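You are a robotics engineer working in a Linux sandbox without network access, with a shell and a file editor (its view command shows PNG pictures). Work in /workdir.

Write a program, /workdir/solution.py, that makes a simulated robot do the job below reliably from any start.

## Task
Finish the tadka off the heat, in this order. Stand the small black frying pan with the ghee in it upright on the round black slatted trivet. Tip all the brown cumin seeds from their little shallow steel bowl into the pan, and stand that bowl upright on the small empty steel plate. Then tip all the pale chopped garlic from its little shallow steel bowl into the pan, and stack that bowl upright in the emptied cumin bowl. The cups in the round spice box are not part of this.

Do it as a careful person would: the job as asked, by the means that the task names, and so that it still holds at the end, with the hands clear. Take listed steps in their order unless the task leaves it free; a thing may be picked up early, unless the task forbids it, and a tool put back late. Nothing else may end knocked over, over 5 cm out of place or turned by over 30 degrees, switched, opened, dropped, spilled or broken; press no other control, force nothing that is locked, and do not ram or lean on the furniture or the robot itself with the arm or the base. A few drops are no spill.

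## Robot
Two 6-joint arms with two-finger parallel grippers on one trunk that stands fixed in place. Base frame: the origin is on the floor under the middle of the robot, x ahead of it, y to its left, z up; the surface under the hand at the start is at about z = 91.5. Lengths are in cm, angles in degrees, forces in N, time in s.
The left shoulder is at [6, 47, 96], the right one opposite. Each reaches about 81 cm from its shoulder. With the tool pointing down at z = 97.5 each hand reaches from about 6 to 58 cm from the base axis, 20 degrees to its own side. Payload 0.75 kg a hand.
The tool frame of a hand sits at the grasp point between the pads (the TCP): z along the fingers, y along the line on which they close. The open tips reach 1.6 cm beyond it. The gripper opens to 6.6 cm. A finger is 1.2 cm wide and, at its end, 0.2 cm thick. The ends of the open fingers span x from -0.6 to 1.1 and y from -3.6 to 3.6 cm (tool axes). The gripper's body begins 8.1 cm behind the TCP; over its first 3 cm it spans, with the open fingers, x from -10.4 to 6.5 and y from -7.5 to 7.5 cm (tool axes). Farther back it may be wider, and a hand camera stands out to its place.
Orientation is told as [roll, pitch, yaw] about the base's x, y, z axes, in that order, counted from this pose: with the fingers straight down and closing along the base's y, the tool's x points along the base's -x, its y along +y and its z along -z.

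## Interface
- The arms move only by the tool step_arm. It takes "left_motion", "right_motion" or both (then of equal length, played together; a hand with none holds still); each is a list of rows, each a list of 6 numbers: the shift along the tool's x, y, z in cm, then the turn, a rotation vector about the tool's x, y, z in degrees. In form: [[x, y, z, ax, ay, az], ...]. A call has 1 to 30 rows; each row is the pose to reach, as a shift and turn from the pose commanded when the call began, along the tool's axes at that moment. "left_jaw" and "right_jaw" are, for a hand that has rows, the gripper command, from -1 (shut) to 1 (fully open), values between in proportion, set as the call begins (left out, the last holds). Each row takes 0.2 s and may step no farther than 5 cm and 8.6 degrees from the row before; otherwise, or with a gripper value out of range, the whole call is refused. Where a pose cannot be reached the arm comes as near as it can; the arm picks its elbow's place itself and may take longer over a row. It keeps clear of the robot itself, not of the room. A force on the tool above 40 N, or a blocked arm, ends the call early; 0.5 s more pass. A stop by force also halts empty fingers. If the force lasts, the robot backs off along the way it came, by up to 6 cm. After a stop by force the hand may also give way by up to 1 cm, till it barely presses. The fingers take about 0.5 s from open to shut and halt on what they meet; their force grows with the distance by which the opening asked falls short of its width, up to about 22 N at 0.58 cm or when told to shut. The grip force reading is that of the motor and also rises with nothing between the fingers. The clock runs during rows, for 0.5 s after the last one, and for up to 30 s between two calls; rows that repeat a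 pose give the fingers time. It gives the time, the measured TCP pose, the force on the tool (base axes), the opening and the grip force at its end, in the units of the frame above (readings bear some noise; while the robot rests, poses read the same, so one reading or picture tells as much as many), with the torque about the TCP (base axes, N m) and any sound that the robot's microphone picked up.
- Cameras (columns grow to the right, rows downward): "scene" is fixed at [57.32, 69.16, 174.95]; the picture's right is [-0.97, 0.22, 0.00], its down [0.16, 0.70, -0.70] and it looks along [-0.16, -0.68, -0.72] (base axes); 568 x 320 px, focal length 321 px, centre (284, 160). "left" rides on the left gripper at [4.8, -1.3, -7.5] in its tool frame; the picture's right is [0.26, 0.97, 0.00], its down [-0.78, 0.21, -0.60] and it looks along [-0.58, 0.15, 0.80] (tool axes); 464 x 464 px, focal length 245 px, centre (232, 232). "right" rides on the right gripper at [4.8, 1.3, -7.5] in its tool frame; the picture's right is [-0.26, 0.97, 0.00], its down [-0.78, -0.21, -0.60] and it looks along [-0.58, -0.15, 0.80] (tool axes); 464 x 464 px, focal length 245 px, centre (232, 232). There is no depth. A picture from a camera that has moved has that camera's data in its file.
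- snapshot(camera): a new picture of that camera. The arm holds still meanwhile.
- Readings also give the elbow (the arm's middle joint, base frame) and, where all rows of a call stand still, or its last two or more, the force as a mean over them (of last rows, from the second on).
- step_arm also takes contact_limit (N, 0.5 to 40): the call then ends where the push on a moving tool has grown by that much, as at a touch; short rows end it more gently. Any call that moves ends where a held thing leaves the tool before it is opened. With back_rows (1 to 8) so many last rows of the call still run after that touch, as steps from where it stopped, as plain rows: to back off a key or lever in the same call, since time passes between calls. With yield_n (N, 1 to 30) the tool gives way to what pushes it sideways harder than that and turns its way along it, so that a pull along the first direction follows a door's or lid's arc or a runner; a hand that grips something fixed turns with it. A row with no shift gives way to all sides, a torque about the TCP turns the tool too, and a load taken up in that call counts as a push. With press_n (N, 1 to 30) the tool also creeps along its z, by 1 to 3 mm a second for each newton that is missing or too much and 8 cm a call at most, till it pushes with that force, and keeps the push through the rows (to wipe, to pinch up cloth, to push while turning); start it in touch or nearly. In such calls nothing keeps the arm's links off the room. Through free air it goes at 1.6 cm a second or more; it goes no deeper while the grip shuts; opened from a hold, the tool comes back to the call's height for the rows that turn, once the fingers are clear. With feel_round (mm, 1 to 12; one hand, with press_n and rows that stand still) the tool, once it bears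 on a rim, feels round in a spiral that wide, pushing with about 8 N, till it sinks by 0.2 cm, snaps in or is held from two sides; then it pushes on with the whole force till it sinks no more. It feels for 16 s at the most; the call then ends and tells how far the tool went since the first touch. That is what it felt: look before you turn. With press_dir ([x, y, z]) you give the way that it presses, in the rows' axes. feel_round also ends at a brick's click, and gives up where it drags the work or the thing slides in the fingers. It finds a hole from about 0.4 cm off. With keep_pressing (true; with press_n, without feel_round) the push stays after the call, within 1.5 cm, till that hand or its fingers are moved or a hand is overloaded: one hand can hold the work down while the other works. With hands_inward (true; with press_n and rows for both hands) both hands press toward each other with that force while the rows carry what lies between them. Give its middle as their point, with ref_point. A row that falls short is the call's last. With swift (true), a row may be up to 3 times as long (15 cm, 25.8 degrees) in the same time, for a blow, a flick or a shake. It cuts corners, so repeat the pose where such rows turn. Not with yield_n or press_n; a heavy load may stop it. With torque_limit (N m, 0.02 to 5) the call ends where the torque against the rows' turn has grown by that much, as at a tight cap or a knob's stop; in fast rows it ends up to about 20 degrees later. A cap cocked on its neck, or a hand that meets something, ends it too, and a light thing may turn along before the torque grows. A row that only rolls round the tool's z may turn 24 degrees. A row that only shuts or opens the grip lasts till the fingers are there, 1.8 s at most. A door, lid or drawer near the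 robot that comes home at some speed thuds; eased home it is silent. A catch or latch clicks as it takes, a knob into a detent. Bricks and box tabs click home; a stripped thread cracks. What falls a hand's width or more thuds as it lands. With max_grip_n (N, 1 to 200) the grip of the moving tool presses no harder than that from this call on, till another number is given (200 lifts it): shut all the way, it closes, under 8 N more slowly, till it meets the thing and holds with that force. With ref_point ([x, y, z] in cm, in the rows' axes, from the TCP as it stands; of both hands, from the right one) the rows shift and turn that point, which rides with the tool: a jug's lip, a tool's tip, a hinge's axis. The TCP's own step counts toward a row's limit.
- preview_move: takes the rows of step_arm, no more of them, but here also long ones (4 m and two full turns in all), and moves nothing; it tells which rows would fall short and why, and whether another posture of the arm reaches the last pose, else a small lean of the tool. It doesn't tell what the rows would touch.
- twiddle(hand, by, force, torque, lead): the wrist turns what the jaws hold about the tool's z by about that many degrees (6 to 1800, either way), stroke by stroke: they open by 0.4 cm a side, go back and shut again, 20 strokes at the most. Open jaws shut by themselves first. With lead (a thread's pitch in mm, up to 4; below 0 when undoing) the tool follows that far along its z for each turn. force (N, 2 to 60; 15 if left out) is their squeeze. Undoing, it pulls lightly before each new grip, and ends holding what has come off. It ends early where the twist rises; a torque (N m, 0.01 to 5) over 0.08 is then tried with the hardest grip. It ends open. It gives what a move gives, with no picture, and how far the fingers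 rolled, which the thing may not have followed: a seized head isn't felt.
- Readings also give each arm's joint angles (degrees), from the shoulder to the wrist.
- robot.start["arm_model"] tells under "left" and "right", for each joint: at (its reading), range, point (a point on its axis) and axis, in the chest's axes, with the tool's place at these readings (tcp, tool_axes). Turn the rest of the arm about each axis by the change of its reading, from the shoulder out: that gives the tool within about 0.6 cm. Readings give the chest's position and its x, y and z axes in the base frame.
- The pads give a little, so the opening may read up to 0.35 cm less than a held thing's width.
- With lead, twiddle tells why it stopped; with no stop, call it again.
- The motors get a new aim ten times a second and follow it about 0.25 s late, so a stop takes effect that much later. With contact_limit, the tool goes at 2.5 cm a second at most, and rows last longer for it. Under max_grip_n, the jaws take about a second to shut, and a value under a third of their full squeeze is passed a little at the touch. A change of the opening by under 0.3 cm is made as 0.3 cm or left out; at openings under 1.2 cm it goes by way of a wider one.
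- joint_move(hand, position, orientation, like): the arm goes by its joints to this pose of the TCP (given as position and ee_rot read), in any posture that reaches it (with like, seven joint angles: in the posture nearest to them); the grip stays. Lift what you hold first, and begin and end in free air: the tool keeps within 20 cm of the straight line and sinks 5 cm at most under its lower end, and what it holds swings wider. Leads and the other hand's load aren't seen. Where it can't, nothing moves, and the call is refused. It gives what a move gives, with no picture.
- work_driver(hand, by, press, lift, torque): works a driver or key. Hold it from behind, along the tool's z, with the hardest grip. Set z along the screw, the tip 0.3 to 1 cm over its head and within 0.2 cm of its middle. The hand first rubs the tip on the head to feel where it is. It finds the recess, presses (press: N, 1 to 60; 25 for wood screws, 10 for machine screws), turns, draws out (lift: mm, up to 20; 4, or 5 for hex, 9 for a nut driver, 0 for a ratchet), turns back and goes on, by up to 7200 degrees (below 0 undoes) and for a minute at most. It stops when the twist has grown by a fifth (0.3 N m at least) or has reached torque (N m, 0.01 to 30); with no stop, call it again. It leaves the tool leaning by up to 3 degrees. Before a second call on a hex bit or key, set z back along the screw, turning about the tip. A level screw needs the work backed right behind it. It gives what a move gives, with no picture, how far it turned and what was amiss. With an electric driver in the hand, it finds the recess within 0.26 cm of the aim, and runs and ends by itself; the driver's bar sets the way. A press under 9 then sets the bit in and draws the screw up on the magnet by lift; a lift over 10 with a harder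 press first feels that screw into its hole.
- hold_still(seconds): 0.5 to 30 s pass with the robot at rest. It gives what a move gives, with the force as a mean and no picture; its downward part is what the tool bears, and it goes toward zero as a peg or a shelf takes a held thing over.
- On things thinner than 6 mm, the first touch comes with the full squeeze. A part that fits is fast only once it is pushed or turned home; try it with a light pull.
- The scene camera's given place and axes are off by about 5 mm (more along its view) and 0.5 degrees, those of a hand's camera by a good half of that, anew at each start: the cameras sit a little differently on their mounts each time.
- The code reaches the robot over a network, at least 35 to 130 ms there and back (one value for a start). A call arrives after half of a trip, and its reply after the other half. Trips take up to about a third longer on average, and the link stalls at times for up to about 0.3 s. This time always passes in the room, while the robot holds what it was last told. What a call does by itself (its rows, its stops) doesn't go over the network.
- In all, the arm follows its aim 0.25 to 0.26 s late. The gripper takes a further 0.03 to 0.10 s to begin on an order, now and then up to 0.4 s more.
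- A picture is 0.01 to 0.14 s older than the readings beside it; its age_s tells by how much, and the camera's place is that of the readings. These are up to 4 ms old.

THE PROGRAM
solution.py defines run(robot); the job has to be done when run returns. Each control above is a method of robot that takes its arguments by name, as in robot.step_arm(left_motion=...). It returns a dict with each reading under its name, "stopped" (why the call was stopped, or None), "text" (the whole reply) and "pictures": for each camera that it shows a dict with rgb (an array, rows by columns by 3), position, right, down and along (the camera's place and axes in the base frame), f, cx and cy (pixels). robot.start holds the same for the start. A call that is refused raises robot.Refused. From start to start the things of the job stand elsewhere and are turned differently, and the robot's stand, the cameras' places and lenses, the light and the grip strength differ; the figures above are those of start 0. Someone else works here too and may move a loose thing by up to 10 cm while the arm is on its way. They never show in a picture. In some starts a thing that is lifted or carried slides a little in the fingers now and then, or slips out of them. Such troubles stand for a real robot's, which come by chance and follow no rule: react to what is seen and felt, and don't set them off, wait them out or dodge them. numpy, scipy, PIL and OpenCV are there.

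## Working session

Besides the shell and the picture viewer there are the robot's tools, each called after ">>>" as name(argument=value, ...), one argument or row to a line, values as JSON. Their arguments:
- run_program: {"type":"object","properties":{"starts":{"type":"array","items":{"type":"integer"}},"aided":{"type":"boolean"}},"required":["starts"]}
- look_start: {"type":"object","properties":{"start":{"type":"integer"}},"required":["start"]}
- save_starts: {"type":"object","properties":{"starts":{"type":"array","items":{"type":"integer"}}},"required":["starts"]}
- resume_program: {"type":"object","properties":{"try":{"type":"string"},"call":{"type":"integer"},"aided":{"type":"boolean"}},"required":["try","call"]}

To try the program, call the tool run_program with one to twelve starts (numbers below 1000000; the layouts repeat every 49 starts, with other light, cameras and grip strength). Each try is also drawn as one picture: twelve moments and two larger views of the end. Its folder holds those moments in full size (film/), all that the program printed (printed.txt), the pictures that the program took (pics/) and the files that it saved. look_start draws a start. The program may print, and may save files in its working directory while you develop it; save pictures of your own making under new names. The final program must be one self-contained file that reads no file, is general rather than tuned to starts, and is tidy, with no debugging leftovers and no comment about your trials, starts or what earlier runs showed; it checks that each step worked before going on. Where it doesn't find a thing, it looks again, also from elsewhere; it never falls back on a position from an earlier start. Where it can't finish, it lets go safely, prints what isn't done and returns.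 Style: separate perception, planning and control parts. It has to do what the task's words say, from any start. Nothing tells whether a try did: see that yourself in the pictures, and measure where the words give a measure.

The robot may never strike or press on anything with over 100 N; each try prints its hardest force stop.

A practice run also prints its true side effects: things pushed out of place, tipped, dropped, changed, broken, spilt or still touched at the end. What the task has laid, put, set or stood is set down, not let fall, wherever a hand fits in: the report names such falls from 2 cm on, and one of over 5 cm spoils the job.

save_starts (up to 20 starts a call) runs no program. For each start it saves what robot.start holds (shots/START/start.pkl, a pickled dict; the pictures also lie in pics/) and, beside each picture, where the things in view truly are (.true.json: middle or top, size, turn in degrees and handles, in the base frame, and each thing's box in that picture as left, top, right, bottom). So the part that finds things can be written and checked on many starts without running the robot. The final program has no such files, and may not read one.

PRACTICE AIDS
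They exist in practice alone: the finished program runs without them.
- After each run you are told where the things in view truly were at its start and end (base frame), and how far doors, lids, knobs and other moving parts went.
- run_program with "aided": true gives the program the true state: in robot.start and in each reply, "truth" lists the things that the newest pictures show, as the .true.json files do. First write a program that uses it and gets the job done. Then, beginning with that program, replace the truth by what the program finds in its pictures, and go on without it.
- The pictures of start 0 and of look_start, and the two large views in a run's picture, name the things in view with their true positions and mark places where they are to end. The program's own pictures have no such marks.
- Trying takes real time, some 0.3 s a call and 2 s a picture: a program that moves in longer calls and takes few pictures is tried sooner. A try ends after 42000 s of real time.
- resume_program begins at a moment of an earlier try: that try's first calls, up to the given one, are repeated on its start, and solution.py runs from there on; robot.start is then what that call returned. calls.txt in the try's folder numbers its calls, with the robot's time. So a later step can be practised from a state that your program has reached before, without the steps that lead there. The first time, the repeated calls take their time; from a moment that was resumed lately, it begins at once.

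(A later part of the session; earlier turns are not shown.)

```bash
cd /workdir/dev; cat src/50_job.py
```

```text
# ----------------------------------------------------------------------------
# Control: the job
# ----------------------------------------------------------------------------

WORKABLE = 0.8  # the least merit of a plan that is chosen freely
RIM_OPENING = 2.4
HANDLE_OPENING = 5.0
SUPPORT = {PAN: TRIVET, CUMIN: PLATE, GARLIC: CUMIN}
OFF_CENTRE = {PAN: 2.5, CUMIN: 3.0, GARLIC: 0.8}  # how far from the middle of its support a thing may stand
HELD_GAP = {PAN: (0.9, 2.5), CUMIN: (0.1, 0.9), GARLIC: (0.1, 0.9)}
DEEP_PINCH = 0.45  # the least gap with a bowl's curved wall well up between the pads
LAST_TILT = {CUMIN: 122.0, GARLIC: 140.0}


@dataclass
class Load:
    """A thing in a hand."""

    arm: Arm
    kind: Kind
    grip: np.ndarray  # the tool's pose in the thing's frame
    source: np.ndarray  # the pose that it was taken from
    sense: int = 0

    @property
    def pose(self):
        return self.arm.pose @ inv(self.grip)


class Cook:
    def __init__(self, robot):
        self.robot = robot
        self.arms = [Arm(robot, "left"), Arm(robot, "right")]
        self.holds = list(itertools.product(self.arms, (1, -1)))
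        self.layout, self.lost = {}, {PAN, TRIVET, PLATE, CUMIN, GARLIC}
        self.emptied, self.placed = set(), set()
        self.load = None
        self.scene_bias, self.scene_places, self.overview = np.zeros(3), {}, None

    # Looking

    def appearance(self, kind):
        return EMPTY_BOWL if kind in self.emptied else kind

    def others(self, kind):
        """Where the things stand that this one could be taken for."""
        gone = (kind, *self.lost, *([self.load.kind] if self.load else []))
        places = [origin(pose) for other, pose in self.layout.items()
                  if other not in gone and abs(other.radius - kind.radius) < 1.0]
        return [place for place in places if kind in self.lost or apart(place, origin(self.layout[kind])) > 3.5]

    def scene_view(self):
        return View(self.robot.snapshot(camera="scene")["pictures"]["scene"], shift(-self.scene_bias))

    def viewpoints(self):
        """Views of the work area from ever more places, and whether each is the scene camera's."""
        self.park()
        yield self.scene_view(), True
        for y, arm in itertools.product((26.0, 0.0), self.arms):
            place = np.array([30.0, y * np.sign(arm.kin.shoulder[1]), COUNTER + 24.0])
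            self.park(but=arm)
            arm.travel(arm.kin.inverse(stand(place, heading(place - arm.kin.shoulder) + 20.0) @ HAND))
            yield arm.view(), False
        for arm in self.arms:
            arm.travel(arm.kin.home + [60.0 * np.sign(arm.kin.shoulder[1]), 0, 0, 0, 0, 0])
        yield self.scene_view(), True

    def survey(self):
        """Finds the things whose place is not known."""
        views = self.viewpoints()
        while self.lost:
            view, from_scene = next(views, (None, False))
            if view is None:
                raise Setback("not found: " + ", ".join(kind.name for kind in self.lost))
            for kind in [kind for kind in (PAN, TRIVET, PLATE, CUMIN, GARLIC) if kind in self.lost]:
                pose = find(view, self.appearance(kind), at_height(WORK_AREA[0], kind.top), [*WORK_AREA[1], 0.0],
                            self.others(kind), counter_tones(view))
                if pose is not None:
                    self.layout[kind] = pose
                    self.lost.remove(kind)
                    if from_scene:
                        self.scene_places[kind] = origin(pose) + self.scene_bias
        if HOB not in self.layout:
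            self.layout[HOB] = shift(at_height(origin(self.layout[PAN]), HOB.top))
            self.scene_places[HOB] = origin(self.layout[HOB])

    def learn_scene_bias(self, kind):
        """Shifts what only the scene camera has seen by its error on a thing that a hand has now seen."""
        if kind in self.scene_places:
            change = (self.scene_places.pop(kind) - origin(self.layout[kind]) - self.scene_bias) * [1, 1, 0]
            if norm(change) < 4.0:
                change *= 0.4 if self.scene_bias.any() else 0.8
                self.scene_bias = self.scene_bias + change
                for other in self.scene_places:
                    self.layout[other] = shift(-change) @ self.layout[other]

    def measure_grip(self, view):
        load = self.load
        pose = find_in_grip(view, load.kind, load.arm.pose, load.pose)
        if pose is not None:
            load.grip = inv(pose) @ load.arm.pose

    def view_past_load(self):
        """A view from the hand that holds something, which is measured anew and then left out of it."""
        view = self.load.arm.view()
        self.measure_grip(view)
        view.hide_thing(self.load.kind, self.load.pose)
        return view

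    def sight(self, view, kind, look=None):
        """Finds a thing in a hand's view. Returns how far it is from where it was thought to be."""
        before = self.layout[kind]
        for spread in ([2.0, 2.0, 1.3], [12.0, 12.0, 1.8]):
            pose = find(view, look or self.appearance(kind), origin(before), spread, self.others(kind))
            if pose is not None:
                self.layout[kind] = pose if kind is PAN and not look else stand(origin(pose), yaw_of(before))
                return apart(origin(pose), origin(before))
        self.lost.add(kind)
        raise Setback(f"the {kind.name} is not where it was")

    def descend(self, arm, kind, tool_pose, heights):
        """Comes down over a thing in stages and returns a sighting of it from each, or None if it is not there."""
        sightings = []
        for height in heights:
            goal = arm.kin.within_reach(rise(height) @ tool_pose())
            if not sightings and apart(origin(goal), origin(arm.pose)) > 8.0:
                arm.travel(arm.kin.inverse(goal))
            arm.settle(goal, 0.5)
            moved = self.sight(arm.view(), kind)
            sightings.append((arm.reading, apply(inv(arm.pose), origin(self.layout[kind]))))
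            self.locate(arm, kind, sightings[-1][1])
            if moved > 4.0:
                return None
        return sightings

    def locate(self, arm, kind, place):
        """Notes a thing's place in the tool's frame. Its known height corrects the height of the hand."""
        arm.kin.height_error = np.clip(arm.kin.height_error + apply(arm.pose, place)[2] - kind.top, -3.5, 3.5)
        self.layout[kind] = stand(apply(arm.pose, place), yaw_of(self.layout[kind]))

    def inspect(self, arm, kind, tool_pose, heights):
        """Finds a thing from close by, and learns the errors of the hand's pose from the sightings.

        `tool_pose` gives, from the layout as it then is, the pose that the heights count from.
        """
        self.park(but=arm)
        if arm.gap < FULL_GAP - 0.3:
            arm.jaws(FULL_GAP)
        for tolerance in (0.2, 0.25, 0.35, 0.5, 0.5):
            sightings = self.descend(arm, kind, tool_pose, heights)
            if sightings:
                change, disagreement = hand_error(arm.kin, sightings)
                if disagreement < tolerance and norm(rotation_vector(arm.kin.skew @ change)) < 11.0:
                    break
        else:
            raise Setback(f"the {kind.name} does not stay in one place")
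        arm.kin.skew = arm.kin.skew @ change
        self.locate(arm, kind, sightings[-1][1])
        self.learn_scene_bias(kind)

    def confirm_placed(self, arm, kind, tool_pose):
        """Looks whether a thing that has been set down stands where it belongs."""
        base = TRIVET if kind is PAN else PLATE
        support = origin(self.layout[SUPPORT[kind]]) - origin(self.layout[base])
        arm.jaws(FULL_GAP)
        arm.move(arm.kin.within_reach(tool_pose))
        view = arm.view()
        self.sight(view, kind)
        view.hide_thing(kind, self.layout[kind])
        self.sight(view, base)
        self.layout[SUPPORT[kind]] = shift(support) @ self.layout[base]
        place = origin(self.layout[kind])
        if kind is GARLIC and place[2] < origin(self.layout[PLATE])[2] + 1.8:
            stray = find(view, EMPTY_BOWL, place, [12.0, 12.0, 1.0], [place])
            if stray is not None:
                self.layout[kind] = stray
        if not self.on_support(kind):
            raise Setback(f"the {kind.name} does not stand on the middle of the {SUPPORT[kind].name}")
        self.placed.add(kind)

    def on_support(self, kind):
        return apart(origin(self.layout[kind]), origin(self.layout[SUPPORT[kind]])) < OFF_CENTRE[kind]

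    # Holding and letting go

    def park(self, but=None):
        for arm in self.arms:
            if arm is not but:
                arm.travel(arm.kin.home)

    def check_load(self):
        """Raises if the hand has lost what it held."""
        load = self.load
        least, most = HELD_GAP[load.kind]
        if not least < load.arm.gap < most:
            self.load = None
            self.layout[load.kind] = stand(at_height(origin(load.pose), load.kind.top), yaw_of(load.pose))
            raise Setback(f"the {load.kind.name} is not in the hand")

    def carry(self, goal):
        """Takes the load to a pose in free air."""
        load = self.load
        if load.kind is PAN:
            path = line(load.pose, goal, 1.5, 3.0) @ load.grip
        else:
            path = plan_carry(load.arm.kin, load.grip, load.pose, goal, self.layout, load.kind)
        load.arm.follow(path)
        self.check_load()
        load.arm.settle(goal @ load.grip, 0.3)

    def set_down(self, pose):
        """Lowers the load until it bears, lets go and lifts the hand away."""
        load, arm = self.load, self.load.arm
        arm.lower(pose @ load.grip, 1.0 if load.kind is PAN else 2.5)
        self.check_load()
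        self.layout[load.kind] = stand(at_height(origin(load.pose), origin(pose)[2]), yaw_of(pose))
        arm.jaws(HANDLE_OPENING if load.kind is PAN else RIM_OPENING)
        self.load = None
        arm.lift(5.0, 0.7)

    def recover(self):
        """Puts back whatever is still held, and gets the hands free."""
        if self.load:
            self.check_load()
            self.carry(rise(PAN_LIFT if self.load.kind is PAN else 3.0) @ self.load.source)
            self.set_down(self.load.source)
        for arm in self.arms:
            if arm.gap < 2.2:
                arm.jaws(arm.gap + 2.0)

    # The pan

    def room_left(self, yaw):
        """The merit of fetching and tipping the bowls when the handle on the trivet points that way."""
        layout = {**self.layout, PAN: pan_on_trivet(self.layout, yaw)}
        merits = [max(self.stance(hold, origin(layout[bowl]), bowl, layout).merit for hold in self.holds)
                  for bowl in (CUMIN, GARLIC)]
        return min(*merits, max(self.pour(hold, GARLIC, layout).merit for hold in self.holds))

    def take_pan(self, arm, room_left):
        """Grips the handle, after swinging it into reach if need be. Returns its heading on the trivet."""

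        def plan():
            start, goal = plan_pan(arm.kin, self.layout, room_left).poses
            if abs(wrap(yaw_of(start) - yaw_of(self.layout[PAN]))) < 1.0:
                return start @ handle_grip(), None, yaw_of(goal)
            swing = plan_swing(arm.kin, self.layout[PAN], yaw_of(start)).poses
            return swing[0], swing, yaw_of(goal)

        for _ in range(4):
            self.inspect(arm, PAN, lambda: plan()[0], (14.0, 9.5, 5.0))
            first, swing, yaw = plan()
            arm.jaws(HANDLE_OPENING)
            arm.settle(arm.kin.within_reach(rise(4.0) @ first), 0.4)
            arm.settle(first, 0.2, 0.7)
            if swing is None:
                arm.jaws(0.0)
                self.load = Load(arm, PAN, handle_grip(), self.layout[PAN])
                self.check_load()
                return yaw
            arm.jaws(3.4)
            arm.follow(swing)
            arm.jaws(HANDLE_OPENING)
            self.layout[PAN] = arm.pose @ inv(swing_grip())
            arm.lift(6.0)
        raise Setback("the pan's handle is out of reach")

    def move_pan(self):
        arm = min(self.arms, key=lambda a: apart(a.kin.shoulder, apply(self.layout[PAN], handle_point(19.0))))
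        toward = heading(arm.kin.shoulder - origin(self.layout[TRIVET]))
        self.inspect(arm, TRIVET, lambda: stand(origin(self.layout[TRIVET]), toward + 155.0) @ shift(-3.0 * X) @ HAND,
                     (17.0, 12.0, 7.0))
        yaw = self.take_pan(arm, {yaw: self.room_left(yaw) for yaw in toward + np.arange(-100.0, 101.0, 10.0)})
        lifted = rise(PAN_LIFT) @ self.layout[PAN]
        self.carry(lifted)
        self.measure_grip(arm.view())
        self.carry(lifted)
        for _ in range(3):
            self.carry(rise(PAN_LIFT) @ pan_on_trivet(self.layout, yaw))
            if self.sight(self.view_past_load(), TRIVET) < 2.0:
                break
        self.set_down(pan_on_trivet(self.layout, yaw))
        self.confirm_placed(arm, PAN, rise(11.0) @ self.layout[PAN] @ handle_grip(6.0))

    # The bowls

    def stance(self, hold, place, bowl, layout=None):
        arm, sense = hold
        return plan_stance(arm.kin, arm.bowl_grip, sense, place, layout or self.layout, bowl)

    def pour(self, hold, bowl, layout=None, further=0.0):
        arm, sense = hold
        grip = self.load.grip if self.load else arm.bowl_grip
        return plan_pour(arm.kin, grip, sense, layout or self.layout, bowl, LAST_TILT[bowl] + further)

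    def final_stance(self, hold, bowl):
        return self.stance(hold, origin(self.layout[SUPPORT[bowl]]) + RIM_OVER[SUPPORT[bowl]] * Z, bowl)

    def take(self, hold, bowl):
        arm, sense = hold

        def stance():
            plan = self.stance(hold, origin(self.layout[bowl]), bowl)
            if plan.merit < -0.5:
                raise Setback(f"the {bowl.name} is out of the {arm.side} hand's reach")
            return plan.poses

        self.inspect(arm, bowl, lambda: stance() @ shift(-2.5 * X) @ arm.bowl_grip, (14.0, 9.0, 4.2))
        pose = stance()
        arm.jaws(RIM_OPENING)
        arm.settle(rise(3.5) @ pose @ arm.bowl_grip, 0.2, 1.0)
        arm.settle(pose @ arm.bowl_grip, 0.12, 0.6)
        arm.jaws(0.0)
        if 0.0 < arm.gap < DEEP_PINCH:
            arm.jaws(RIM_OPENING)
            arm.settle(rise(-0.35) @ arm.pose, 0.12, 0.2)
            arm.jaws(0.0)
        self.load = Load(arm, bowl, arm.bowl_grip, pose, sense)
        self.check_load()
        arm.lift(2.2, 0.6)
        self.check_load()
        self.measure_grip(arm.view())

    def plan_relay(self, bowl, givers, takers):
        """The place on the counter, and the holds, by which a bowl best goes from one hand to the other.

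        `givers` and `takers` map holds to the merit of what they have to do before and after.
        """
        start, options = origin(self.load.pose if self.load else self.layout[bowl]), []
        for place, room in zip(*relay_places(self.overview, self.layout, bowl)):
            merits = {hold: self.stance(hold, place, bowl).merit for hold in self.holds}
            giver, taker = (max(group, key=lambda h: min(group[h], merits[h])) for group in (givers, takers))
            merit = min(givers[giver], merits[giver], merits[taker], takers[taker])
            if merit > 0:
                options.append((merit + 0.3 * room - 0.02 * apart(place, start), place, giver, taker))
        if not options:
            raise Setback(f"no place to pass the {bowl.name} on")
        return max(options, key=lambda option: option[0])[1:]

    def fetch(self, bowl, use):
        """Gets a bowl into a hand that can do with it what `use` rates, by way of the counter if need be."""
        if self.load:
            givers = {(self.load.arm, self.load.sense): GOOD_ENOUGH}
        else:
            self.park()
            self.overview = self.scene_view()
            givers = {hold: self.stance(hold, origin(self.layout[bowl]), bowl).merit for hold in self.holds}
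        uses = {hold: use(hold) for hold in self.holds}
        hold = max(givers, key=lambda h: min(givers[h], uses[h]))
        if min(givers[hold], uses[hold]) < min(WORKABLE, max(uses.values()), max(givers.values())):
            place, giver, hold = self.plan_relay(bowl, givers, uses)
            if not self.load:
                self.take(giver, bowl)
            pose = self.stance(giver, place, bowl).poses
            self.carry(rise(3.0) @ pose)
            self.measure_grip(giver[0].view())
            self.set_down(pose)
        if not self.load:
            self.take(hold, bowl)
        return self.load.arm, self.load.sense

    def tip(self, bowl):
        hold = self.fetch(bowl, lambda h: self.pour(h, bowl).merit - 0.4 * (self.final_stance(h, bowl).merit < WORKABLE))
        load, arm = self.load, self.load.arm
        for _ in range(3):
            self.carry(self.pour(hold, bowl).poses[0])
            if self.sight(self.view_past_load(), PAN, PAN_RIM) < 2.5:
                break
        for further in (0.0, 10.0, 20.0):
            poses = self.pour(hold, bowl, further=further).poses
            arm.settle(poses[0] @ load.grip, 0.3)
            arm.follow(through(poses, 2.0, 5.0) @ load.grip)
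            arm.wait(1.6)
            self.check_load()
            arm.follow(through(poses[::-1], 2.0, 7.0) @ load.grip)
            self.check_load()
            view = arm.view()
            if not holds_food(view, load.pose):
                self.emptied.add(bowl)
                return self.measure_grip(view)
        raise Setback(f"the {bowl.name} does not come empty")

    def put(self, bowl):
        hold = self.fetch(bowl, lambda h: self.final_stance(h, bowl).merit)
        arm, offset = hold[0], np.zeros(3)
        if bowl is GARLIC:
            aside = shift([-5.0, -4.0 * np.sign(origin(arm.bowl_grip)[1]), 3.0])
            for _ in range(3):
                self.carry(self.final_stance(hold, bowl).poses @ aside)
                view = self.view_past_load()
                moved = self.sight(view, CUMIN)
                self.sight(view, PLATE)
                if moved < 1.5:
                    break
            offset = origin(self.layout[CUMIN]) - origin(self.layout[PLATE])
            if not self.on_support(CUMIN):
                self.placed.remove(CUMIN)
                raise Setback("the cumin bowl is no longer on the plate")
        for _ in range(4):
            self.carry(rise(2.6) @ self.final_stance(hold, bowl).poses)
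            moved = self.sight(self.view_past_load(), PLATE)
            self.layout[SUPPORT[bowl]] = shift(offset) @ self.layout[PLATE]
            if moved < 0.8:
                break
        pose = self.final_stance(hold, bowl).poses
        self.set_down(pose)
        self.confirm_placed(arm, bowl, rise(6.5) @ pose @ shift(-2.5 * X) @ arm.bowl_grip)

    # The whole job

    def steps_left(self):
        steps = [(PAN in self.placed, "stand the pan on the trivet", self.move_pan),
                 (CUMIN in self.emptied, "tip the cumin into the pan", lambda: self.tip(CUMIN)),
                 (CUMIN in self.placed, "stand the cumin bowl on the plate", lambda: self.put(CUMIN)),
                 (GARLIC in self.emptied, "tip the garlic into the pan", lambda: self.tip(GARLIC)),
                 (GARLIC in self.placed, "stack the garlic bowl in the cumin bowl", lambda: self.put(GARLIC))]
        return [(name, action) for done, name, action in steps if not done]


def succeeds(action):
    try:
        action()
    except Setback as setback:
        print("Setback:", setback)
        return False
    return True


def run(robot):
    cook, tries = Cook(robot), Counter()
    while cook.steps_left():
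        name, action = cook.steps_left()[0]
        tries[name] += 1
        if tries[name] > 4:
            break
        if not (succeeds(cook.survey) and succeeds(action)):
            any(succeeds(cook.recover) for _ in range(2))
    succeeds(cook.park)
    for name, _ in cook.steps_left():
        print("Not done:", name)
```

```bash
cd /workdir/dev; cat src/40_arm.py hook.py
```

```text
# ----------------------------------------------------------------------------
# Control: one arm
# ----------------------------------------------------------------------------

JOINT_LAG = np.array([0.15, 0.97, 0.45, 0.25, 0.22, 0.2])  # by how much friction holds each joint back
MOST_ROWS = 30
LONGEST_ROW = 4.8, 8.3


class Setback(Exception):
    """Something did not work out; the step can be tried again."""


class Arm:
    """Follows tool paths, leading the joints by their friction and allowing for their sag."""

    def __init__(self, robot, side):
        self.robot, self.side = robot, side
        self.kin = Kinematics(robot.start["arm_model"][side], np.array(robot.start["chest position"]))
        self.read(robot.start)
        self.aim, self.lead = self.reading, np.zeros(6)
        self.mount = mount_error(robot.start["pictures"][side], self.reading, self.gap)
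        self.bowl_grip = rim_grip(1 if side == "right" else -1)

    @property
    def pose(self):
        return self.kin.actual(self.reading)

    def read(self, reply):
        turned = Rotation.from_euler("xyz", reply[self.side + "_ee_rot"], degrees=True).as_rotvec(degrees=True)
        self.reading = shift(reply[self.side + "_position"]) @ turn(turned) @ FINGERS_DOWN
        self.gap = reply[self.side + "_finger_gap"]

    def view(self):
        view = View(self.robot.snapshot(camera=self.side)["pictures"][self.side],
                    self.pose @ self.mount @ inv(self.reading))
        view.hide_fingers(self.pose, self.gap)
        return view

    def commands(self, path):
        """The poses to command so that the tool follows the path, and the joints' lead at its end."""
        kin, aim = self.kin, self.kin.actual(self.aim)
        before = kin.inverse(self.pose)
        waist, led = before[0], kin.forward(before + self.lead)
        sag, twist = origin(aim) - origin(led), rotation_vector(aim @ inv(led))
        lead, poses = self.lead, [self.aim]
        for angles in kin.inverse(path):
            lead = np.clip(lead + 8 * JOINT_LAG * (angles - before), -JOINT_LAG, JOINT_LAG)
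            before, led, swung = angles, kin.forward(angles + lead), turn(Z, angles[0] - waist)
            pose = turn(apply(swung, twist)) @ led
            pose[:3, 3] = origin(led) + apply(swung, sag)
            poses.append(kin.as_read(kin.within_reach(pose, 0.1)))
        return through(poses, *LONGEST_ROW), lead

    def send(self, poses, **options):
        """One call of step_arm. Returns why it stopped early, or None."""
        local = inv(self.aim) @ poses
        rows = np.hstack([origin(local), rotation_vector(local)]).round(4).tolist()
        try:
            reply = self.robot.step_arm(**{self.side + "_motion": rows}, **options)
        except self.robot.Refused as refusal:
            raise Setback(f"a move of the {self.side} arm was refused: {refusal}") from refusal
        self.read(reply)
        self.aim = self.reading if reply["stopped"] else poses[-1]
        return reply["stopped"]

    def follow(self, path):
        """Runs a path. Near full stretch friction reads as a large force, so a stop there is not final at once."""
        (poses, lead), stops = self.commands(path), 0
        while len(poses):
            part = np.array_split(poses, (len(poses) - 1) // MOST_ROWS + 1)[0]
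            stopped = self.send(part)
            if not stopped:
                poses = poses[len(part):]
            elif stops < 3 and "force" in stopped and self.kin.span - norm(self.kin.stretch(self.pose)) < 6.0:
                reached = np.argmin(norm(origin(part) - origin(self.reading), axis=1))
                poses, stops = through([self.aim, *poses[reached:]], *LONGEST_ROW), stops + 1
            else:
                self.lead = np.zeros(6)
                raise Setback(f"the {self.side} arm was stopped: {stopped}")
        self.lead = lead

    def move(self, goal, step=1.5):
        self.follow(line(self.pose, goal, step))

    def settle(self, goal, tolerance=0.2, step=1.5):
        """Moves to the goal, and corrects until the readings agree with it."""
        for _ in range(3):
            if norm(origin(goal) - origin(self.pose)) > tolerance or norm(rotation_vector(inv(goal) @ self.pose)) > 2:
                self.move(goal, step)

    def lower(self, goal, beyond):
        """Goes down to the goal, and up to `beyond` under it, until something holds the tool back. Then eases off."""
        self.settle(rise(2.2) @ goal, 0.15, 0.6)
        self.move(rise(1.0) @ goal, 0.4)
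        heights = [np.inf, np.inf, origin(self.pose)[2] - origin(goal)[2]]
        for _ in range(10):
            if self.send(np.array([rise(-0.25) @ self.aim, rise(-0.5) @ self.aim])):
                break
            heights.append(origin(self.pose)[2] - origin(goal)[2])
            if heights[-1] < -beyond or heights[-3 if heights[-1] < 0.5 else -4] - heights[-1] < 0.3:
                self.send(np.array([rise(0.8) @ self.aim, rise(1.6) @ self.aim]))
                break
        self.lead = np.zeros(6)

    def lift(self, height, step=1.0):
        self.move(self.kin.within_reach(rise(height) @ self.pose), step)

    def travel(self, angles):
        """Takes the empty hand there, first up out of whatever it is among."""
        if np.abs(angles - self.kin.inverse(self.pose)).max() > 3.0:
            if origin(self.pose)[2] < COUNTER + 9.0:
                self.lift(COUNTER + 10.0 - origin(self.pose)[2])
            self.follow(plan_route(self.kin, self.pose, angles))

    def wait(self, seconds, **options):
        return self.send(np.array([self.aim] * round(seconds / 0.2)), **options)

    def jaws(self, gap):
        for _ in range(3):
            if not self.wait(0.6, **{self.side + "_jaw": 2 * gap / FULL_GAP - 1}):
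                break



# ---- development hook ----
import pickle, time, traceback
LOG=[]; OUT=open('dev.txt','w'); DEPTH=[0]; TRUTH={}; NOW=[0]
np.set_printoptions(precision=2,suppress=True,linewidth=200)
def say(*a,**k): print(' '*DEPTH[0],*a,file=OUT,flush=True,**k)
TN={'pan':'small frying pan','trivet':'trivet','plate':'chilli plate','cumin bowl':'cumin bowl','garlic bowl':'garlic bowl'}
def tplace(kind):
    t=TRUTH.get(TN.get(kind.name))
    if not t: return None
    c=np.array(t['centre'])
    if kind.name=='pan': c=c-6.65*direction(t['yaw']); c[2]+=.7
    else: c[2]+=kind.height/2
    return c
def short(a):
    if isinstance(a,Kind): return a.name
    if isinstance(a,Arm): return a.side
    if isinstance(a,tuple): return '('+','.join(map(short,a))+')'
    if isinstance(a,np.ndarray) and a.shape==(4,4): return '%s@%.0f'%(origin(a).round(1),yaw_of(a))
    return '' if callable(a) or isinstance(a,(View,dict)) else str(a)
def trace(cls,name,after=None):
    f=getattr(cls,name)
    def g(s,*a,**k):
        say('%.0f'%NOW[0],name,*map(short,a)); DEPTH[0]+=1
        try:
            r=f(s,*a,**k)
            if after: after(s,r,*a)
            return r
        except Setback as e: say('!!',e); raise
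        finally: DEPTH[0]-=1
    setattr(cls,name,g)
def tsay(k):
    t=TRUTH.get(TN.get(k.name)); return 'true %s yaw %s tilt %s'%(tplace(k),t['yaw'],t['tilt']) if t else ''
for n in('move_pan','tip','put','take','recover'): trace(Cook,n)
trace(Cook,'set_down',lambda s,r,*a:say('ends',*[k.name[0]+' '+tsay(k)[5:] for k in(PAN,CUMIN,GARLIC)]) if TRUTH else 0)
trace(Cook,'inspect',lambda s,r,arm,k,*a:say('=',short(s.layout[k]),'skew',rotation_vector(arm.kin.skew).round(1),'h %.2f'%arm.kin.height_error,'bias',s.scene_bias[:2]))
trace(Cook,'plan_relay',lambda s,r,*a:say(r[0],short(r[1]),short(r[2])))
_sight=Cook.sight
def sight(s,view,kind,*a,**k):
    r=_sight(s,view,kind,*a,**k); say('sight #%d'%view.no,kind.name,short(s.layout[kind]),'moved %.1f'%r,tsay(kind)); return r
Cook.sight=sight
_he=hand_error
def hand_error(kin,s):
    c,d=_he(kin,s); say('hand_error',rotation_vector(c).round(1),'disagree %.2f'%d); return c,d
_find=find
def find(view,kind,*a,**k):
    p=_find(view,kind,*a,**k); LOG[view.no]['fits'].append((kind.name,p,a[:2]))
    if p is None: say('none #%d'%view.no,kind.name,a[0],a[1])
    return p
_fig=find_in_grip
def find_in_grip(view,kind,tool,expected,*a):
    p=_fig(view,kind,tool,expected,*a); LOG[view.no]['fits'].append((kind.name,p,(tool,expected))); L=COOK[0].load
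    if p is None: say('grip #%d none'%view.no)
    else:
        say('match %.2f'%view.match(kind.outline,p[None])[0],end='')
        d=(handle_grip() if kind is PAN else L.arm.bowl_grip)@inv(tool)@p
        say('grip #%d'%view.no,origin(d),rotation_vector(d).round(1),'gap',L.arm.gap,'at',origin(p),'tilt %.0f'%np.degrees(np.arccos(min(p[2,2],1))),tsay(L.kind))
    return p
_vi=View.__init__
def vi(s,picture,correction=np.eye(4)):
    _vi(s,picture,correction); s.no=len(LOG); LOG.append(dict(picture=picture,correction=correction,fits=[],hidden=s.hidden,truth=dict(TRUTH),t=NOW[0]))
View.__init__=vi
_av=Arm.view
def av(s):
    v=_av(s); LOG[v.no].update(tool=s.pose,gap=s.gap,side=s.side,hidden=v.hidden.copy()); return v
Arm.view=av
_follow=Arm.follow
def follow(s,path,**k):
    r=_follow(s,path); e=origin(s.pose)-origin(path[-1]); sl=s.kin.slack(path)
    if norm(e)>1.4 or sl<0: say('.',s.side[0],origin(path[-1]).round(1),'err',e,'slack %.1f'%sl,k or '',r)
    return r
Arm.follow=follow
_jaws=Arm.jaws
def jaws(s,g):
    L=COOK[0].load; b=tsay(L.kind) if L else ''; _jaws(s,g)
    if g==0: say('shut gap',s.gap)
    elif L: say('release',b)
Arm.jaws=jaws
_lower=Arm.lower
def lower(s,goal,b):
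    _lower(s,goal,b); say('lowered to',origin(s.pose)-origin(goal))
Arm.lower=lower
_hf=holds_food
def holds_food(v,b):
    r=_hf(v,b); say('food #%d'%v.no,r); return r
COOK=[]; _ci=Cook.__init__
def ci(s,r): COOK.append(s); _ci(s,r)
Cook.__init__=ci
class Spy:
    def __init__(s,r): s.r=r; s.start=r.start; s.Refused=r.Refused; s.note(r.start)
    def note(s,o):
        TRUTH.update({t['name']:t for t in o.get('truth',[])}); NOW[0]=o.get('time_s',NOW[0])
        x=[l for l in o['text'].split('\n') if not l.startswith(('left_','right_','chest','time','picture','Pic','stops so far')) and 'allow a turn' not in l] if 'time_s' in o and o is not s.start else []
        if x or o.get('stopped'): say('>>',o.get('stopped'),[l[:200] for l in x if not o.get('stopped') or o['stopped'] not in l])
        return o
    def __getattr__(s,n): return lambda *a,**k: s.note(getattr(s.r,n)(*a,**k))
_run=run
def run(robot):
    try: _run(Spy(robot))
    except Exception: say(traceback.format_exc()); print(traceback.format_exc()[-400:])
    for a in COOK[0].arms: say(a.side,'mount',origin(a.mount))
    pickle.dump(LOG,open('log.pkl','wb'))
```

```bash
cd /workdir/dev; cat src/00_head.py src/10_geometry.py src/15_things.py src/30_plan.py
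```

```text
"""Finish a tadka: pan onto the trivet, cumin and garlic into it, the bowls stacked on the plate.

Lengths are in cm and angles in degrees. Poses are 4 x 4 matrices, singly or in stacks.
"""

import itertools
from collections import Counter
from dataclasses import dataclass, replace

import cv2
import numpy as np
from numpy.linalg import inv, norm
from scipy.ndimage import maximum_filter
from scipy.spatial.transform import Rotation

# ----------------------------------------------------------------------------
# Geometry
# ----------------------------------------------------------------------------

X, Y, Z = np.eye(3)
FINGERS_DOWN = np.diag([-1.0, 1.0, -1.0, 1.0])


def shift(offset):
    offset = np.asarray(offset, float)
    pose = np.tile(np.eye(4), offset.shape[:-1] + (1, 1))
    pose[..., :3, 3] = offset
    return pose


def turn(axis, angle=1.0):
    vector = np.asarray(angle, float)[..., None] * axis
    pose = shift(np.zeros_like(vector))
    matrices = Rotation.from_rotvec(vector.reshape(-1, 3), degrees=True).as_matrix()
    pose[..., :3, :3] = matrices.reshape(vector.shape + (3,))
    return pose


def rise(height):
    return shift(np.asarray(height, float)[..., None] * Z)


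def stand(point, yaw):
    return shift(point) @ turn(Z, yaw)


def origin(pose):
    return pose[..., :3, 3]


def apply(pose, points):
    return np.asarray(points, float) @ np.swapaxes(pose[..., :3, :3], -1, -2) + (
        origin(pose) if np.ndim(points) == 1 else origin(pose)[..., None, :])


def rotation_vector(pose):
    return Rotation.from_matrix(pose[..., :3, :3]).as_rotvec(degrees=True)


def heading(vector):
    vector = np.asarray(vector)
    return np.degrees(np.arctan2(vector[..., 1], vector[..., 0]))


def direction(angle):
    angle = np.radians(angle)
    return np.stack([np.cos(angle), np.sin(angle), np.zeros_like(angle)], -1)


def wrap(angle):
    return (angle + 180.0) % 360.0 - 180.0


def apart(a, b):
    """Horizontal distance between points."""
    return np.linalg.norm(np.asarray(a)[..., :2] - np.asarray(b)[..., :2], axis=-1)


def at_height(point, height):
    return np.array([point[0], point[1], height])


def line(start, end, step=2.0, swing=5.0):
    """Poses after `start` up to `end`, in steps of at most `step` and `swing`."""
    offset, spin = origin(end) - origin(start), rotation_vector(end @ inv(start))
    count = int(max(np.linalg.norm(offset) / step, np.linalg.norm(spin) / swing)) + 1
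    share = np.arange(1, count + 1) / count
    poses = turn(spin, share) @ start
    poses[:, :3, 3] = origin(start) + share[:, None] * offset
    return poses


def through(poses, step=2.0, swing=5.0):
    """Straight lines from the first pose through all the others."""
    return np.concatenate([line(a, b, step, swing) for a, b in zip(poses[:-1], poses[1:])])


def circle(radius, height=0.0, count=48):
    return radius * direction(np.arange(count) * 360.0 / count) + height * Z


def ring(radius, height=0.0, count=48):
    """A circle as an outline: an array of short strokes."""
    points = circle(radius, height, count)
    along = 0.05 * np.cross(Z, points) / radius
    return np.stack([points - along, points + along], 1)


def strokes(start, end, count):
    points = np.linspace(start, end, count + 1)
    return np.stack([points[:-1], points[1:]], 1)


def mirrored(*outlines):
    half = np.concatenate(outlines)
    return np.concatenate([half, half * [1, -1, 1]])


def grid(centre, half_widths, counts):
    axes = [np.linspace(-w, w, n) if n > 1 else [0.0] for w, n in zip(half_widths, counts)]
    return centre + np.stack(np.meshgrid(*axes, indexing="ij"), -1).reshape(-1, len(axes))


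class Kinematics:
    """One arm, from the robot's own model, and how its true tool pose differs from the one read.

    Its angles are the waist's heading, the upper arm's elevation, the elbow's bend,
    and the wrist's roll, pitch and roll.
    """

    STRAIGHT = turn(Y, 90.0)

    def __init__(self, model, chest):
        self.skew, self.height_error = np.eye(4), 0.0
        points = np.array(model["point"]) + chest
        self.shoulder, elbow, wrist = points[1], points[3], points[5]
        tool = shift(np.array(model["tcp"]) + chest)
        tool[:3, :3] = Rotation.from_matrix(np.array(model["tool_axes"]).T).as_matrix()
        self.upper, self.fore = norm(elbow - self.shoulder), norm(wrist - elbow)
        self.hand, self.span = norm(origin(tool) - wrist), self.upper + self.fore
        self.home = self.inverse(tool)
        forearm, side = (wrist - elbow) / self.fore, np.cross(Z, direction(self.home[0]))
        axes, at, ranges = (np.delete(model[key], 2, 0) for key in ("axis", "at", "range"))
        signs = np.sign((axes * [Z, -side, side, forearm, side, tool[:3, 2]]).sum(1))
        ends = self.home[:, None] + signs[:, None] * (ranges - at[:, None])
        self.low, self.high = ends.min(1), ends.max(1)

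    def actual(self, readings):
        return rise(-self.height_error) @ readings @ self.skew

    def as_read(self, poses):
        return rise(self.height_error) @ poses @ self.skew.T

    def forward(self, angles):
        waist, lift, bend, roll, pitch, spin = np.moveaxis(angles, -1, 0)
        elbow = stand(self.shoulder, waist) @ turn(Y, -lift) @ shift(self.upper * X)
        wrist = elbow @ turn(Y, bend) @ shift(self.fore * X)
        tool = wrist @ turn(X, roll) @ turn(Y, pitch) @ turn(X, spin) @ shift(self.hand * X)
        return self.actual(tool @ self.STRAIGHT)

    def stretch(self, poses):
        """The vector from the shoulder to the wrist."""
        poses = self.as_read(poses)
        return origin(poses) - self.hand * poses[..., :3, 2] - self.shoulder

    def inverse(self, poses):
        """Angles with the elbow up and the wrist pitched forward."""
        stretch = self.stretch(poses)
        length = norm(stretch, axis=-1)
        slope = np.degrees(np.arcsin(stretch[..., 2] / length))

        def corner(a, b):
            cosine = (a * a + length * length - b * b) / (2 * a * length)
            return np.degrees(np.arccos(np.clip(cosine, -1, 1)))

        above, below = corner(self.upper, self.fore), corner(self.fore, self.upper)
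        forearm = turn(Z, heading(stretch)) @ turn(Y, below - slope)
        m = np.swapaxes(forearm, -1, -2)[..., :3, :3] @ (self.as_read(poses) @ self.STRAIGHT.T)[..., :3, :3]
        wrist = [np.arctan2(m[..., 1, 0], -m[..., 2, 0]), np.arccos(np.clip(m[..., 0, 0], -1, 1)),
                 np.arctan2(m[..., 0, 1], m[..., 0, 2])]
        return np.stack([heading(stretch), slope + above, above + below, *np.degrees(wrist)], -1)

    def slack(self, paths):
        """How far each path stays from the arm's limits: about cm, below 0 if it cannot be run."""
        angles = self.inverse(paths)
        limits = np.minimum(angles - self.low, self.high - angles).min(-1) / 4 - 1
        reach = self.span - 0.8 - norm(self.stretch(paths), axis=-1)
        bent = (angles[..., 4] - 10) / 4
        slack = np.minimum(np.minimum(limits, reach), bent).min(-1)
        jump = np.abs(np.diff(angles, axis=-2)).max((-1, -2), initial=0)
        return np.where(jump > 120, np.minimum(slack, -5.0), slack)

    def within_reach(self, pose, spare=1.0):
        """The pose, drawn level toward the shoulder as far as the arm needs."""
        stretch = self.stretch(pose)
        excess = norm(stretch[:2]) - np.sqrt((self.span - spare) ** 2 - stretch[2] ** 2)
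        return shift(-max(excess, 0.0) * direction(heading(stretch))) @ pose


# ----------------------------------------------------------------------------
# The things of the job, and the gripper
# ----------------------------------------------------------------------------

COUNTER = 91.5
CLUTTER = COUNTER + 3.2  # the top of low things that are not tracked, such as the hob's knobs
WORK_AREA = np.array([48.0, 0.0]), np.array([34.0, 58.0])  # middle and half widths


@dataclass(frozen=True, eq=False)
class Kind:
    """A round thing. Its pose lies in the middle of its rim, with x along its handle if it has one."""

    name: str
    radius: float
    height: float
    outline: np.ndarray
    shade: tuple  # range of its inside's log brightness, against what lies round it
    warmth: tuple  # range of its inside's log of red over blue, likewise
    support: float = COUNTER

    @property
    def top(self):
        return self.support + self.height


def handle_point(radius):
    """The point of the pan's handle that far from the pan's middle."""
    return np.array([radius, 0.0, np.interp(radius, [8.0, 19.0], [0.0, 1.5])])


HANDLE = mirrored(strokes([7.6, 1.0, -0.07], [10.0, 1.1, 0.23], 5), strokes([12.5, 0.87, 0.7], [17.5, 0.86, 1.27], 9))

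PAN = Kind("pan", 6.28, 3.3, ring(6.28), (-0.7, 1.2), (0.4, 1.4), COUNTER + 1.6)
PAN_RIM = replace(PAN, warmth=(0.25, 1.4))
TRIVET = Kind("trivet", 9.0, 1.8, np.concatenate([ring(9.0), ring(8.27, 0, 16)]), (-1.6, -0.35), (-0.12, 0.12))
PLATE = Kind("plate", 7.1, 1.5, np.concatenate([ring(7.14), ring(6.42, -0.9, 32)]), (-0.65, 0.55), (-0.15, 0.18))
CUMIN = Kind("cumin bowl", 3.06, 2.2, ring(3.0), (-1.6, -0.55), (0.2, 0.9))
GARLIC = Kind("garlic bowl", 3.06, 2.2, ring(3.06), (-0.55, 0.0), (0.07, 0.3))
EMPTY_BOWL = Kind("empty bowl", 3.06, 2.2, ring(3.06), (-0.7, 0.5), (-0.15, 0.2))
HOB = Kind("hob", 14.5, 1.3, None, (), ())  # its pose is at the pan's burner, and it runs on to the left
RIM_OVER = {PLATE: 1.1, CUMIN: 1.7}  # by how much a bowl's rim stands over the rim of what it rests in

FULL_GAP = 6.6
FINGERTIP = np.array([0.33, 0.0, 1.6])  # in the tool frame, as are the next three
FINGER_PARTS = (np.array([(-0.2, 0, 1.65), (0.9, 0, 1.65), (0.9, 0.25, 1.65), (-1.7, 0, -6), (2.7, 0, -6), (2.6, 2.7, -5.6)]),
                np.array([(1.7, 0, -2.2), (1.7, 3, -2.2), (2.2, 3.6, -6), (-1.5, 3.6, -5), (-1.5, 0, -5), (2.2, 0, -6)]))
FINGER_EDGES = np.concatenate([strokes([0.9, 0.2, 1.4], [1.64, 1.28, -1.8], 14),
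                               strokes([-0.16, 0, 1.4], [-0.73, 0, -1.8], 14),
                               strokes([0.55, 0, 1.57], [0.0, 0, 1.57], 3)])
HAND_BALLS = np.array([[0, -6, -9, 2.3], [0, -3, -9, 2.3], [0, 3, -9, 2.3], [0, 6, -9, 2.3], [5.3, 0, -8, 2.2],
                       [-8.7, 0, -12.2, 2.8], [0, 0, -16, 3.5], [0, 0, -20, 3.5], [0.4, 0, -4.5, 2.4]])


# ----------------------------------------------------------------------------
# Planning. A layout maps each kind of thing to its pose.
# ----------------------------------------------------------------------------

# The hand with its fingertips at the origin, pointing down and along x, so that its camera looks straight down.
HAND = turn(Y, -35.0) @ FINGERS_DOWN @ turn(Z, 180.0) @ shift(-FINGERTIP)
RIM_DEPTH = 1.15
BOWL_BALLS = np.c_[circle(2.0, -1.1, 8), np.full(8, 1.1)]
PAN_LIFT = 4.0
GOOD_ENOUGH = 2.5  # merit, which counts about the cm that are to spare


def rim_grip(side):
    """The tool's pose on a bowl, pinching its left (+1) or right (-1) wall."""
    return shift(side * 3.0 * Y) @ turn(X, -side * 9.0) @ shift([0.7, 0.0, -RIM_DEPTH]) @ HAND


def handle_grip(radius=8.9, lean=0.0, depth=3.0):
    """The tool's pose on the pan, astride its handle."""
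    return stand(handle_point(radius), 180.0) @ turn(X, lean) @ HAND @ rise(depth)


def swing_grip(lean=0.0):
    return handle_grip(9.3, lean, 2.4)


def yaw_of(pose):
    return heading(pose[..., :3, 0])


def obstacles(layout, without=None):
    """Upright cylinders, as rows of the top's middle and the radius."""
    rows = [[*origin(pose), kind.radius] for kind, pose in layout.items() if kind is not without]
    rows += [[*apply(layout[PAN], handle_point(radius) + 0.5 * Z), 1.3] for radius in (8, 11, 14, 16.5, 19)]
    rows += [[*origin(layout[HOB]) + y * Y, HOB.radius] for y in range(5, 50, 5)]
    return np.array(rows)


def shortfall(poses, balls, cylinders, floor, margin=1.3):
    """By how much each pose must rise for its balls to clear the floor and the cylinders."""
    centres, radii = apply(poses, balls[:, :3]), balls[:, 3]
    gaps = np.maximum(apart(centres[..., None, :], cylinders) - cylinders[:, 3], 0.0)
    overlap = (radii[:, None] + margin) ** 2 - gaps ** 2
    needed = np.where(overlap > 0, cylinders[:, 2] + np.sqrt(np.abs(overlap)), 0.0).max(-1)
    return (np.maximum(needed, floor + radii) - centres[..., 2]).max(-1)


def bowl_lift(bowls, grip, cylinders):
    """By how much each pose of a held bowl must rise for it and the hand to pass freely."""
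    return np.maximum(np.maximum(shortfall(bowls, BOWL_BALLS, cylinders, COUNTER + 2.4, 1.9),
                                 shortfall(bowls @ grip, HAND_BALLS, cylinders, CLUTTER + 0.6)), 0.0)


def facing(kin, place, sense):
    """Poses at a place, turned to one side of the way from the shoulder, and what each turn costs."""
    turns = np.arange(15.0, 111.0, 7.5)
    return stand(place, heading(place - kin.shoulder) + sense * turns), np.abs(turns - 35.0) / 200


@dataclass
class Plan:
    merit: float
    poses: np.ndarray


def best(merits, poses, costs=0.0):
    index = np.argmax(np.minimum(merits, GOOD_ENOUGH) - costs)
    return Plan(min(merits[index], GOOD_ENOUGH), poses[index])


def plan_stance(kin, grip, sense, place, layout, bowl):
    """The pose in which a bowl at that place is best taken or set down.

    `sense` tells to which side the hand is turned: its wrist cannot roll from one to the other while it carries.
    """
    bowls, costs = facing(kin, place, sense)
    slack = kin.slack(np.stack([bowls, rise(3.0) @ bowls], 1) @ grip)
    cylinders = obstacles(layout, bowl)
    beside = cylinders[apart(cylinders, place) > cylinders[:, 3] - bowl.radius + 0.5]
    tall = beside[beside[:, 2] > place[2] + 1.5]
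    room = (apart(tall, place) - tall[:, 3]).min(initial=99.0) - bowl.radius - 1.0
    finger = apply(bowls, [[0.0, 1.5 * np.sign(origin(grip)[1]) * bowl.radius, 0.0]])
    finger_room = (apart(finger, beside) - beside[:, 3]).min(1) - 0.5
    crowding = np.maximum(shortfall(bowls @ grip, HAND_BALLS, cylinders, CLUTTER, 2.5), 0.0)
    return best(np.min([slack, finger_room, GOOD_ENOUGH - 1.5 * crowding], 0).clip(max=room), bowls, costs)


def plan_pour(kin, grip, sense, layout, bowl, last_tilt=125.0):
    """The poses of a held bowl as it tips about its lip, low over the pan."""
    pan, tilts = origin(layout[PAN]), np.r_[0.0, 25.0, np.linspace(50.0, last_tilt, 7)]
    aside = -np.sign(origin(grip)[1])
    frames, costs = facing(kin, pan + 2.0 * Z, sense)
    held_back = shift(-np.interp(tilts, [0, 50], [4.0, 0.0])[:, None] * direction(heading(pan - kin.shoulder)))
    paths = []
    for bearing in (45.0, 60.0, 75.0, 90.0, 105.0):
        lip = direction(aside * bearing)
        tipping = shift(-1.0 * lip) @ turn(np.cross(Z, lip), tilts) @ shift(-bowl.radius * lip)
        paths.append(held_back @ frames[:, None] @ tipping)
    paths = np.concatenate(paths)
    lifts = bowl_lift(paths, grip, obstacles(layout, bowl))
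    paths = rise(lifts) @ paths
    return best(kin.slack(paths @ grip), paths, np.tile(costs, 5) + 0.25 * lifts[:, 2:].mean(1))


def plan_carry(kin, grip, start, goal, layout, bowl):
    """The tool's way from one pose of a held bowl to another, no higher than it has to be."""
    bowls = line(start, goal, 1.5, 4.0)
    lifts = bowl_lift(bowls, grip, obstacles(layout, bowl))
    lifts[-1] = 0.0
    steps = np.abs(np.subtract.outer(np.arange(len(lifts)), np.arange(len(lifts))))
    lifts = (lifts - 0.6 * np.maximum(steps - 1, 0)).max(1)
    path = [kin.within_reach(pose, 0.6) for pose in rise(lifts) @ bowls @ grip]
    return through(np.array([start @ grip, rise(lifts[0]) @ start @ grip, *path, goal @ grip]))


def plan_route(kin, start, goal_angles):
    """The empty hand's way by its joints, arching over what stands on the counter."""
    first = kin.inverse(start)
    share = np.linspace(0.0, 1.0, int(np.abs(goal_angles - first).max() / 5) + 8)[:, None]
    direct = first + (goal_angles - first) * np.interp(share, [0.08, 0.92], [0, 1])
    arch = np.interp(share, [0, 0.2, 0.8, 1], [0, 1, 1, 0]) * [0, 1, 0, 0, 0, 0]
    for lift in np.arange(0.0, 30.0, 2.0):
        path = kin.forward(direct + lift * arch)
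        lowest = (apply(path, HAND_BALLS[:, :3])[..., 2] - HAND_BALLS[:, 3]).min(1)
        if np.minimum(lowest, origin(path)[:, 2] - 3.0)[arch[:, 1] == 1].min() > COUNTER + 10.0:
            break
    return path[1:]


def pan_way(start, goal):
    """The pan's poses from where it stands, up, across and down."""
    return np.array([start, *line(rise(PAN_LIFT) @ start, rise(PAN_LIFT) @ goal, 4.0, 12.0), goal])


def pan_on_trivet(layout, yaw):
    return stand(origin(layout[TRIVET]) + PAN.height * Z, yaw)


def plan_swing(kin, pan, yaw):
    """The tool's way as its loose jaws turn the standing pan by the handle, leaning as far as reach demands."""
    angle = wrap(yaw - yaw_of(pan))
    share = np.linspace(0.0, 1.0, int(abs(angle) / 2) + 6)
    pans = pan @ turn(Z, (angle + 5.0 * np.sign(angle)) * share)
    leans = np.sign(angle) * np.arange(0.0, 50.0, 5.0)
    paths = np.array([pans @ swing_grip(lean * (1 - share)) for lean in leans])
    return best(kin.slack(np.concatenate([rise(3.0) @ paths[:, :1], paths], 1)), paths, np.abs(leans) / 30)


def plan_pan(kin, layout, room_left):
    """The pan's poses where it is gripped and where it is set down.

    `room_left` maps headings of the handle on the trivet to the merit of the steps that follow.
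    """
    pan = layout[PAN]
    toward = wrap(heading(kin.shoulder - origin(pan)) - yaw_of(pan))
    swings = np.sign(toward) * np.arange(0.0, abs(toward) + 1.0, 4.0)
    options = list(itertools.product(swings, room_left))
    ends = np.array([[pan @ turn(Z, swing), pan_on_trivet(layout, yaw)] for swing, yaw in options])
    merits = [min(kin.slack(pan_way(*pair) @ handle_grip()), room_left[yaw]) for pair, (_, yaw) in zip(ends, options)]
    costs = [1.4 * (swing != 0) + abs(swing) / 25 + abs(wrap(yaw - yaw_of(pan) - swing)) / 300 for swing, yaw in options]
    return best(np.array(merits), ends, np.array(costs))


def relay_places(view, layout, bowl):
    """Places on the bare counter where a bowl can be left for the other hand, and the room round each."""
    places = grid(at_height(WORK_AREA[0], COUNTER), [WORK_AREA[1][0], 24.0, 0.0], [29, 21, 1])
    cylinders = obstacles(layout, bowl)
    room = (apart(places[:, None], cylinders) - cylinders[:, 3]).min(1) - bowl.radius
    free = (room > 1.5) & bare_counter(view, places, bowl.radius + 1.5)
    places, room = places[free], np.minimum(room[free], 5.0)
    return places + bowl.height * Z, room + 2.0 * bare_counter(view, places, bowl.radius + 3.5)
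```

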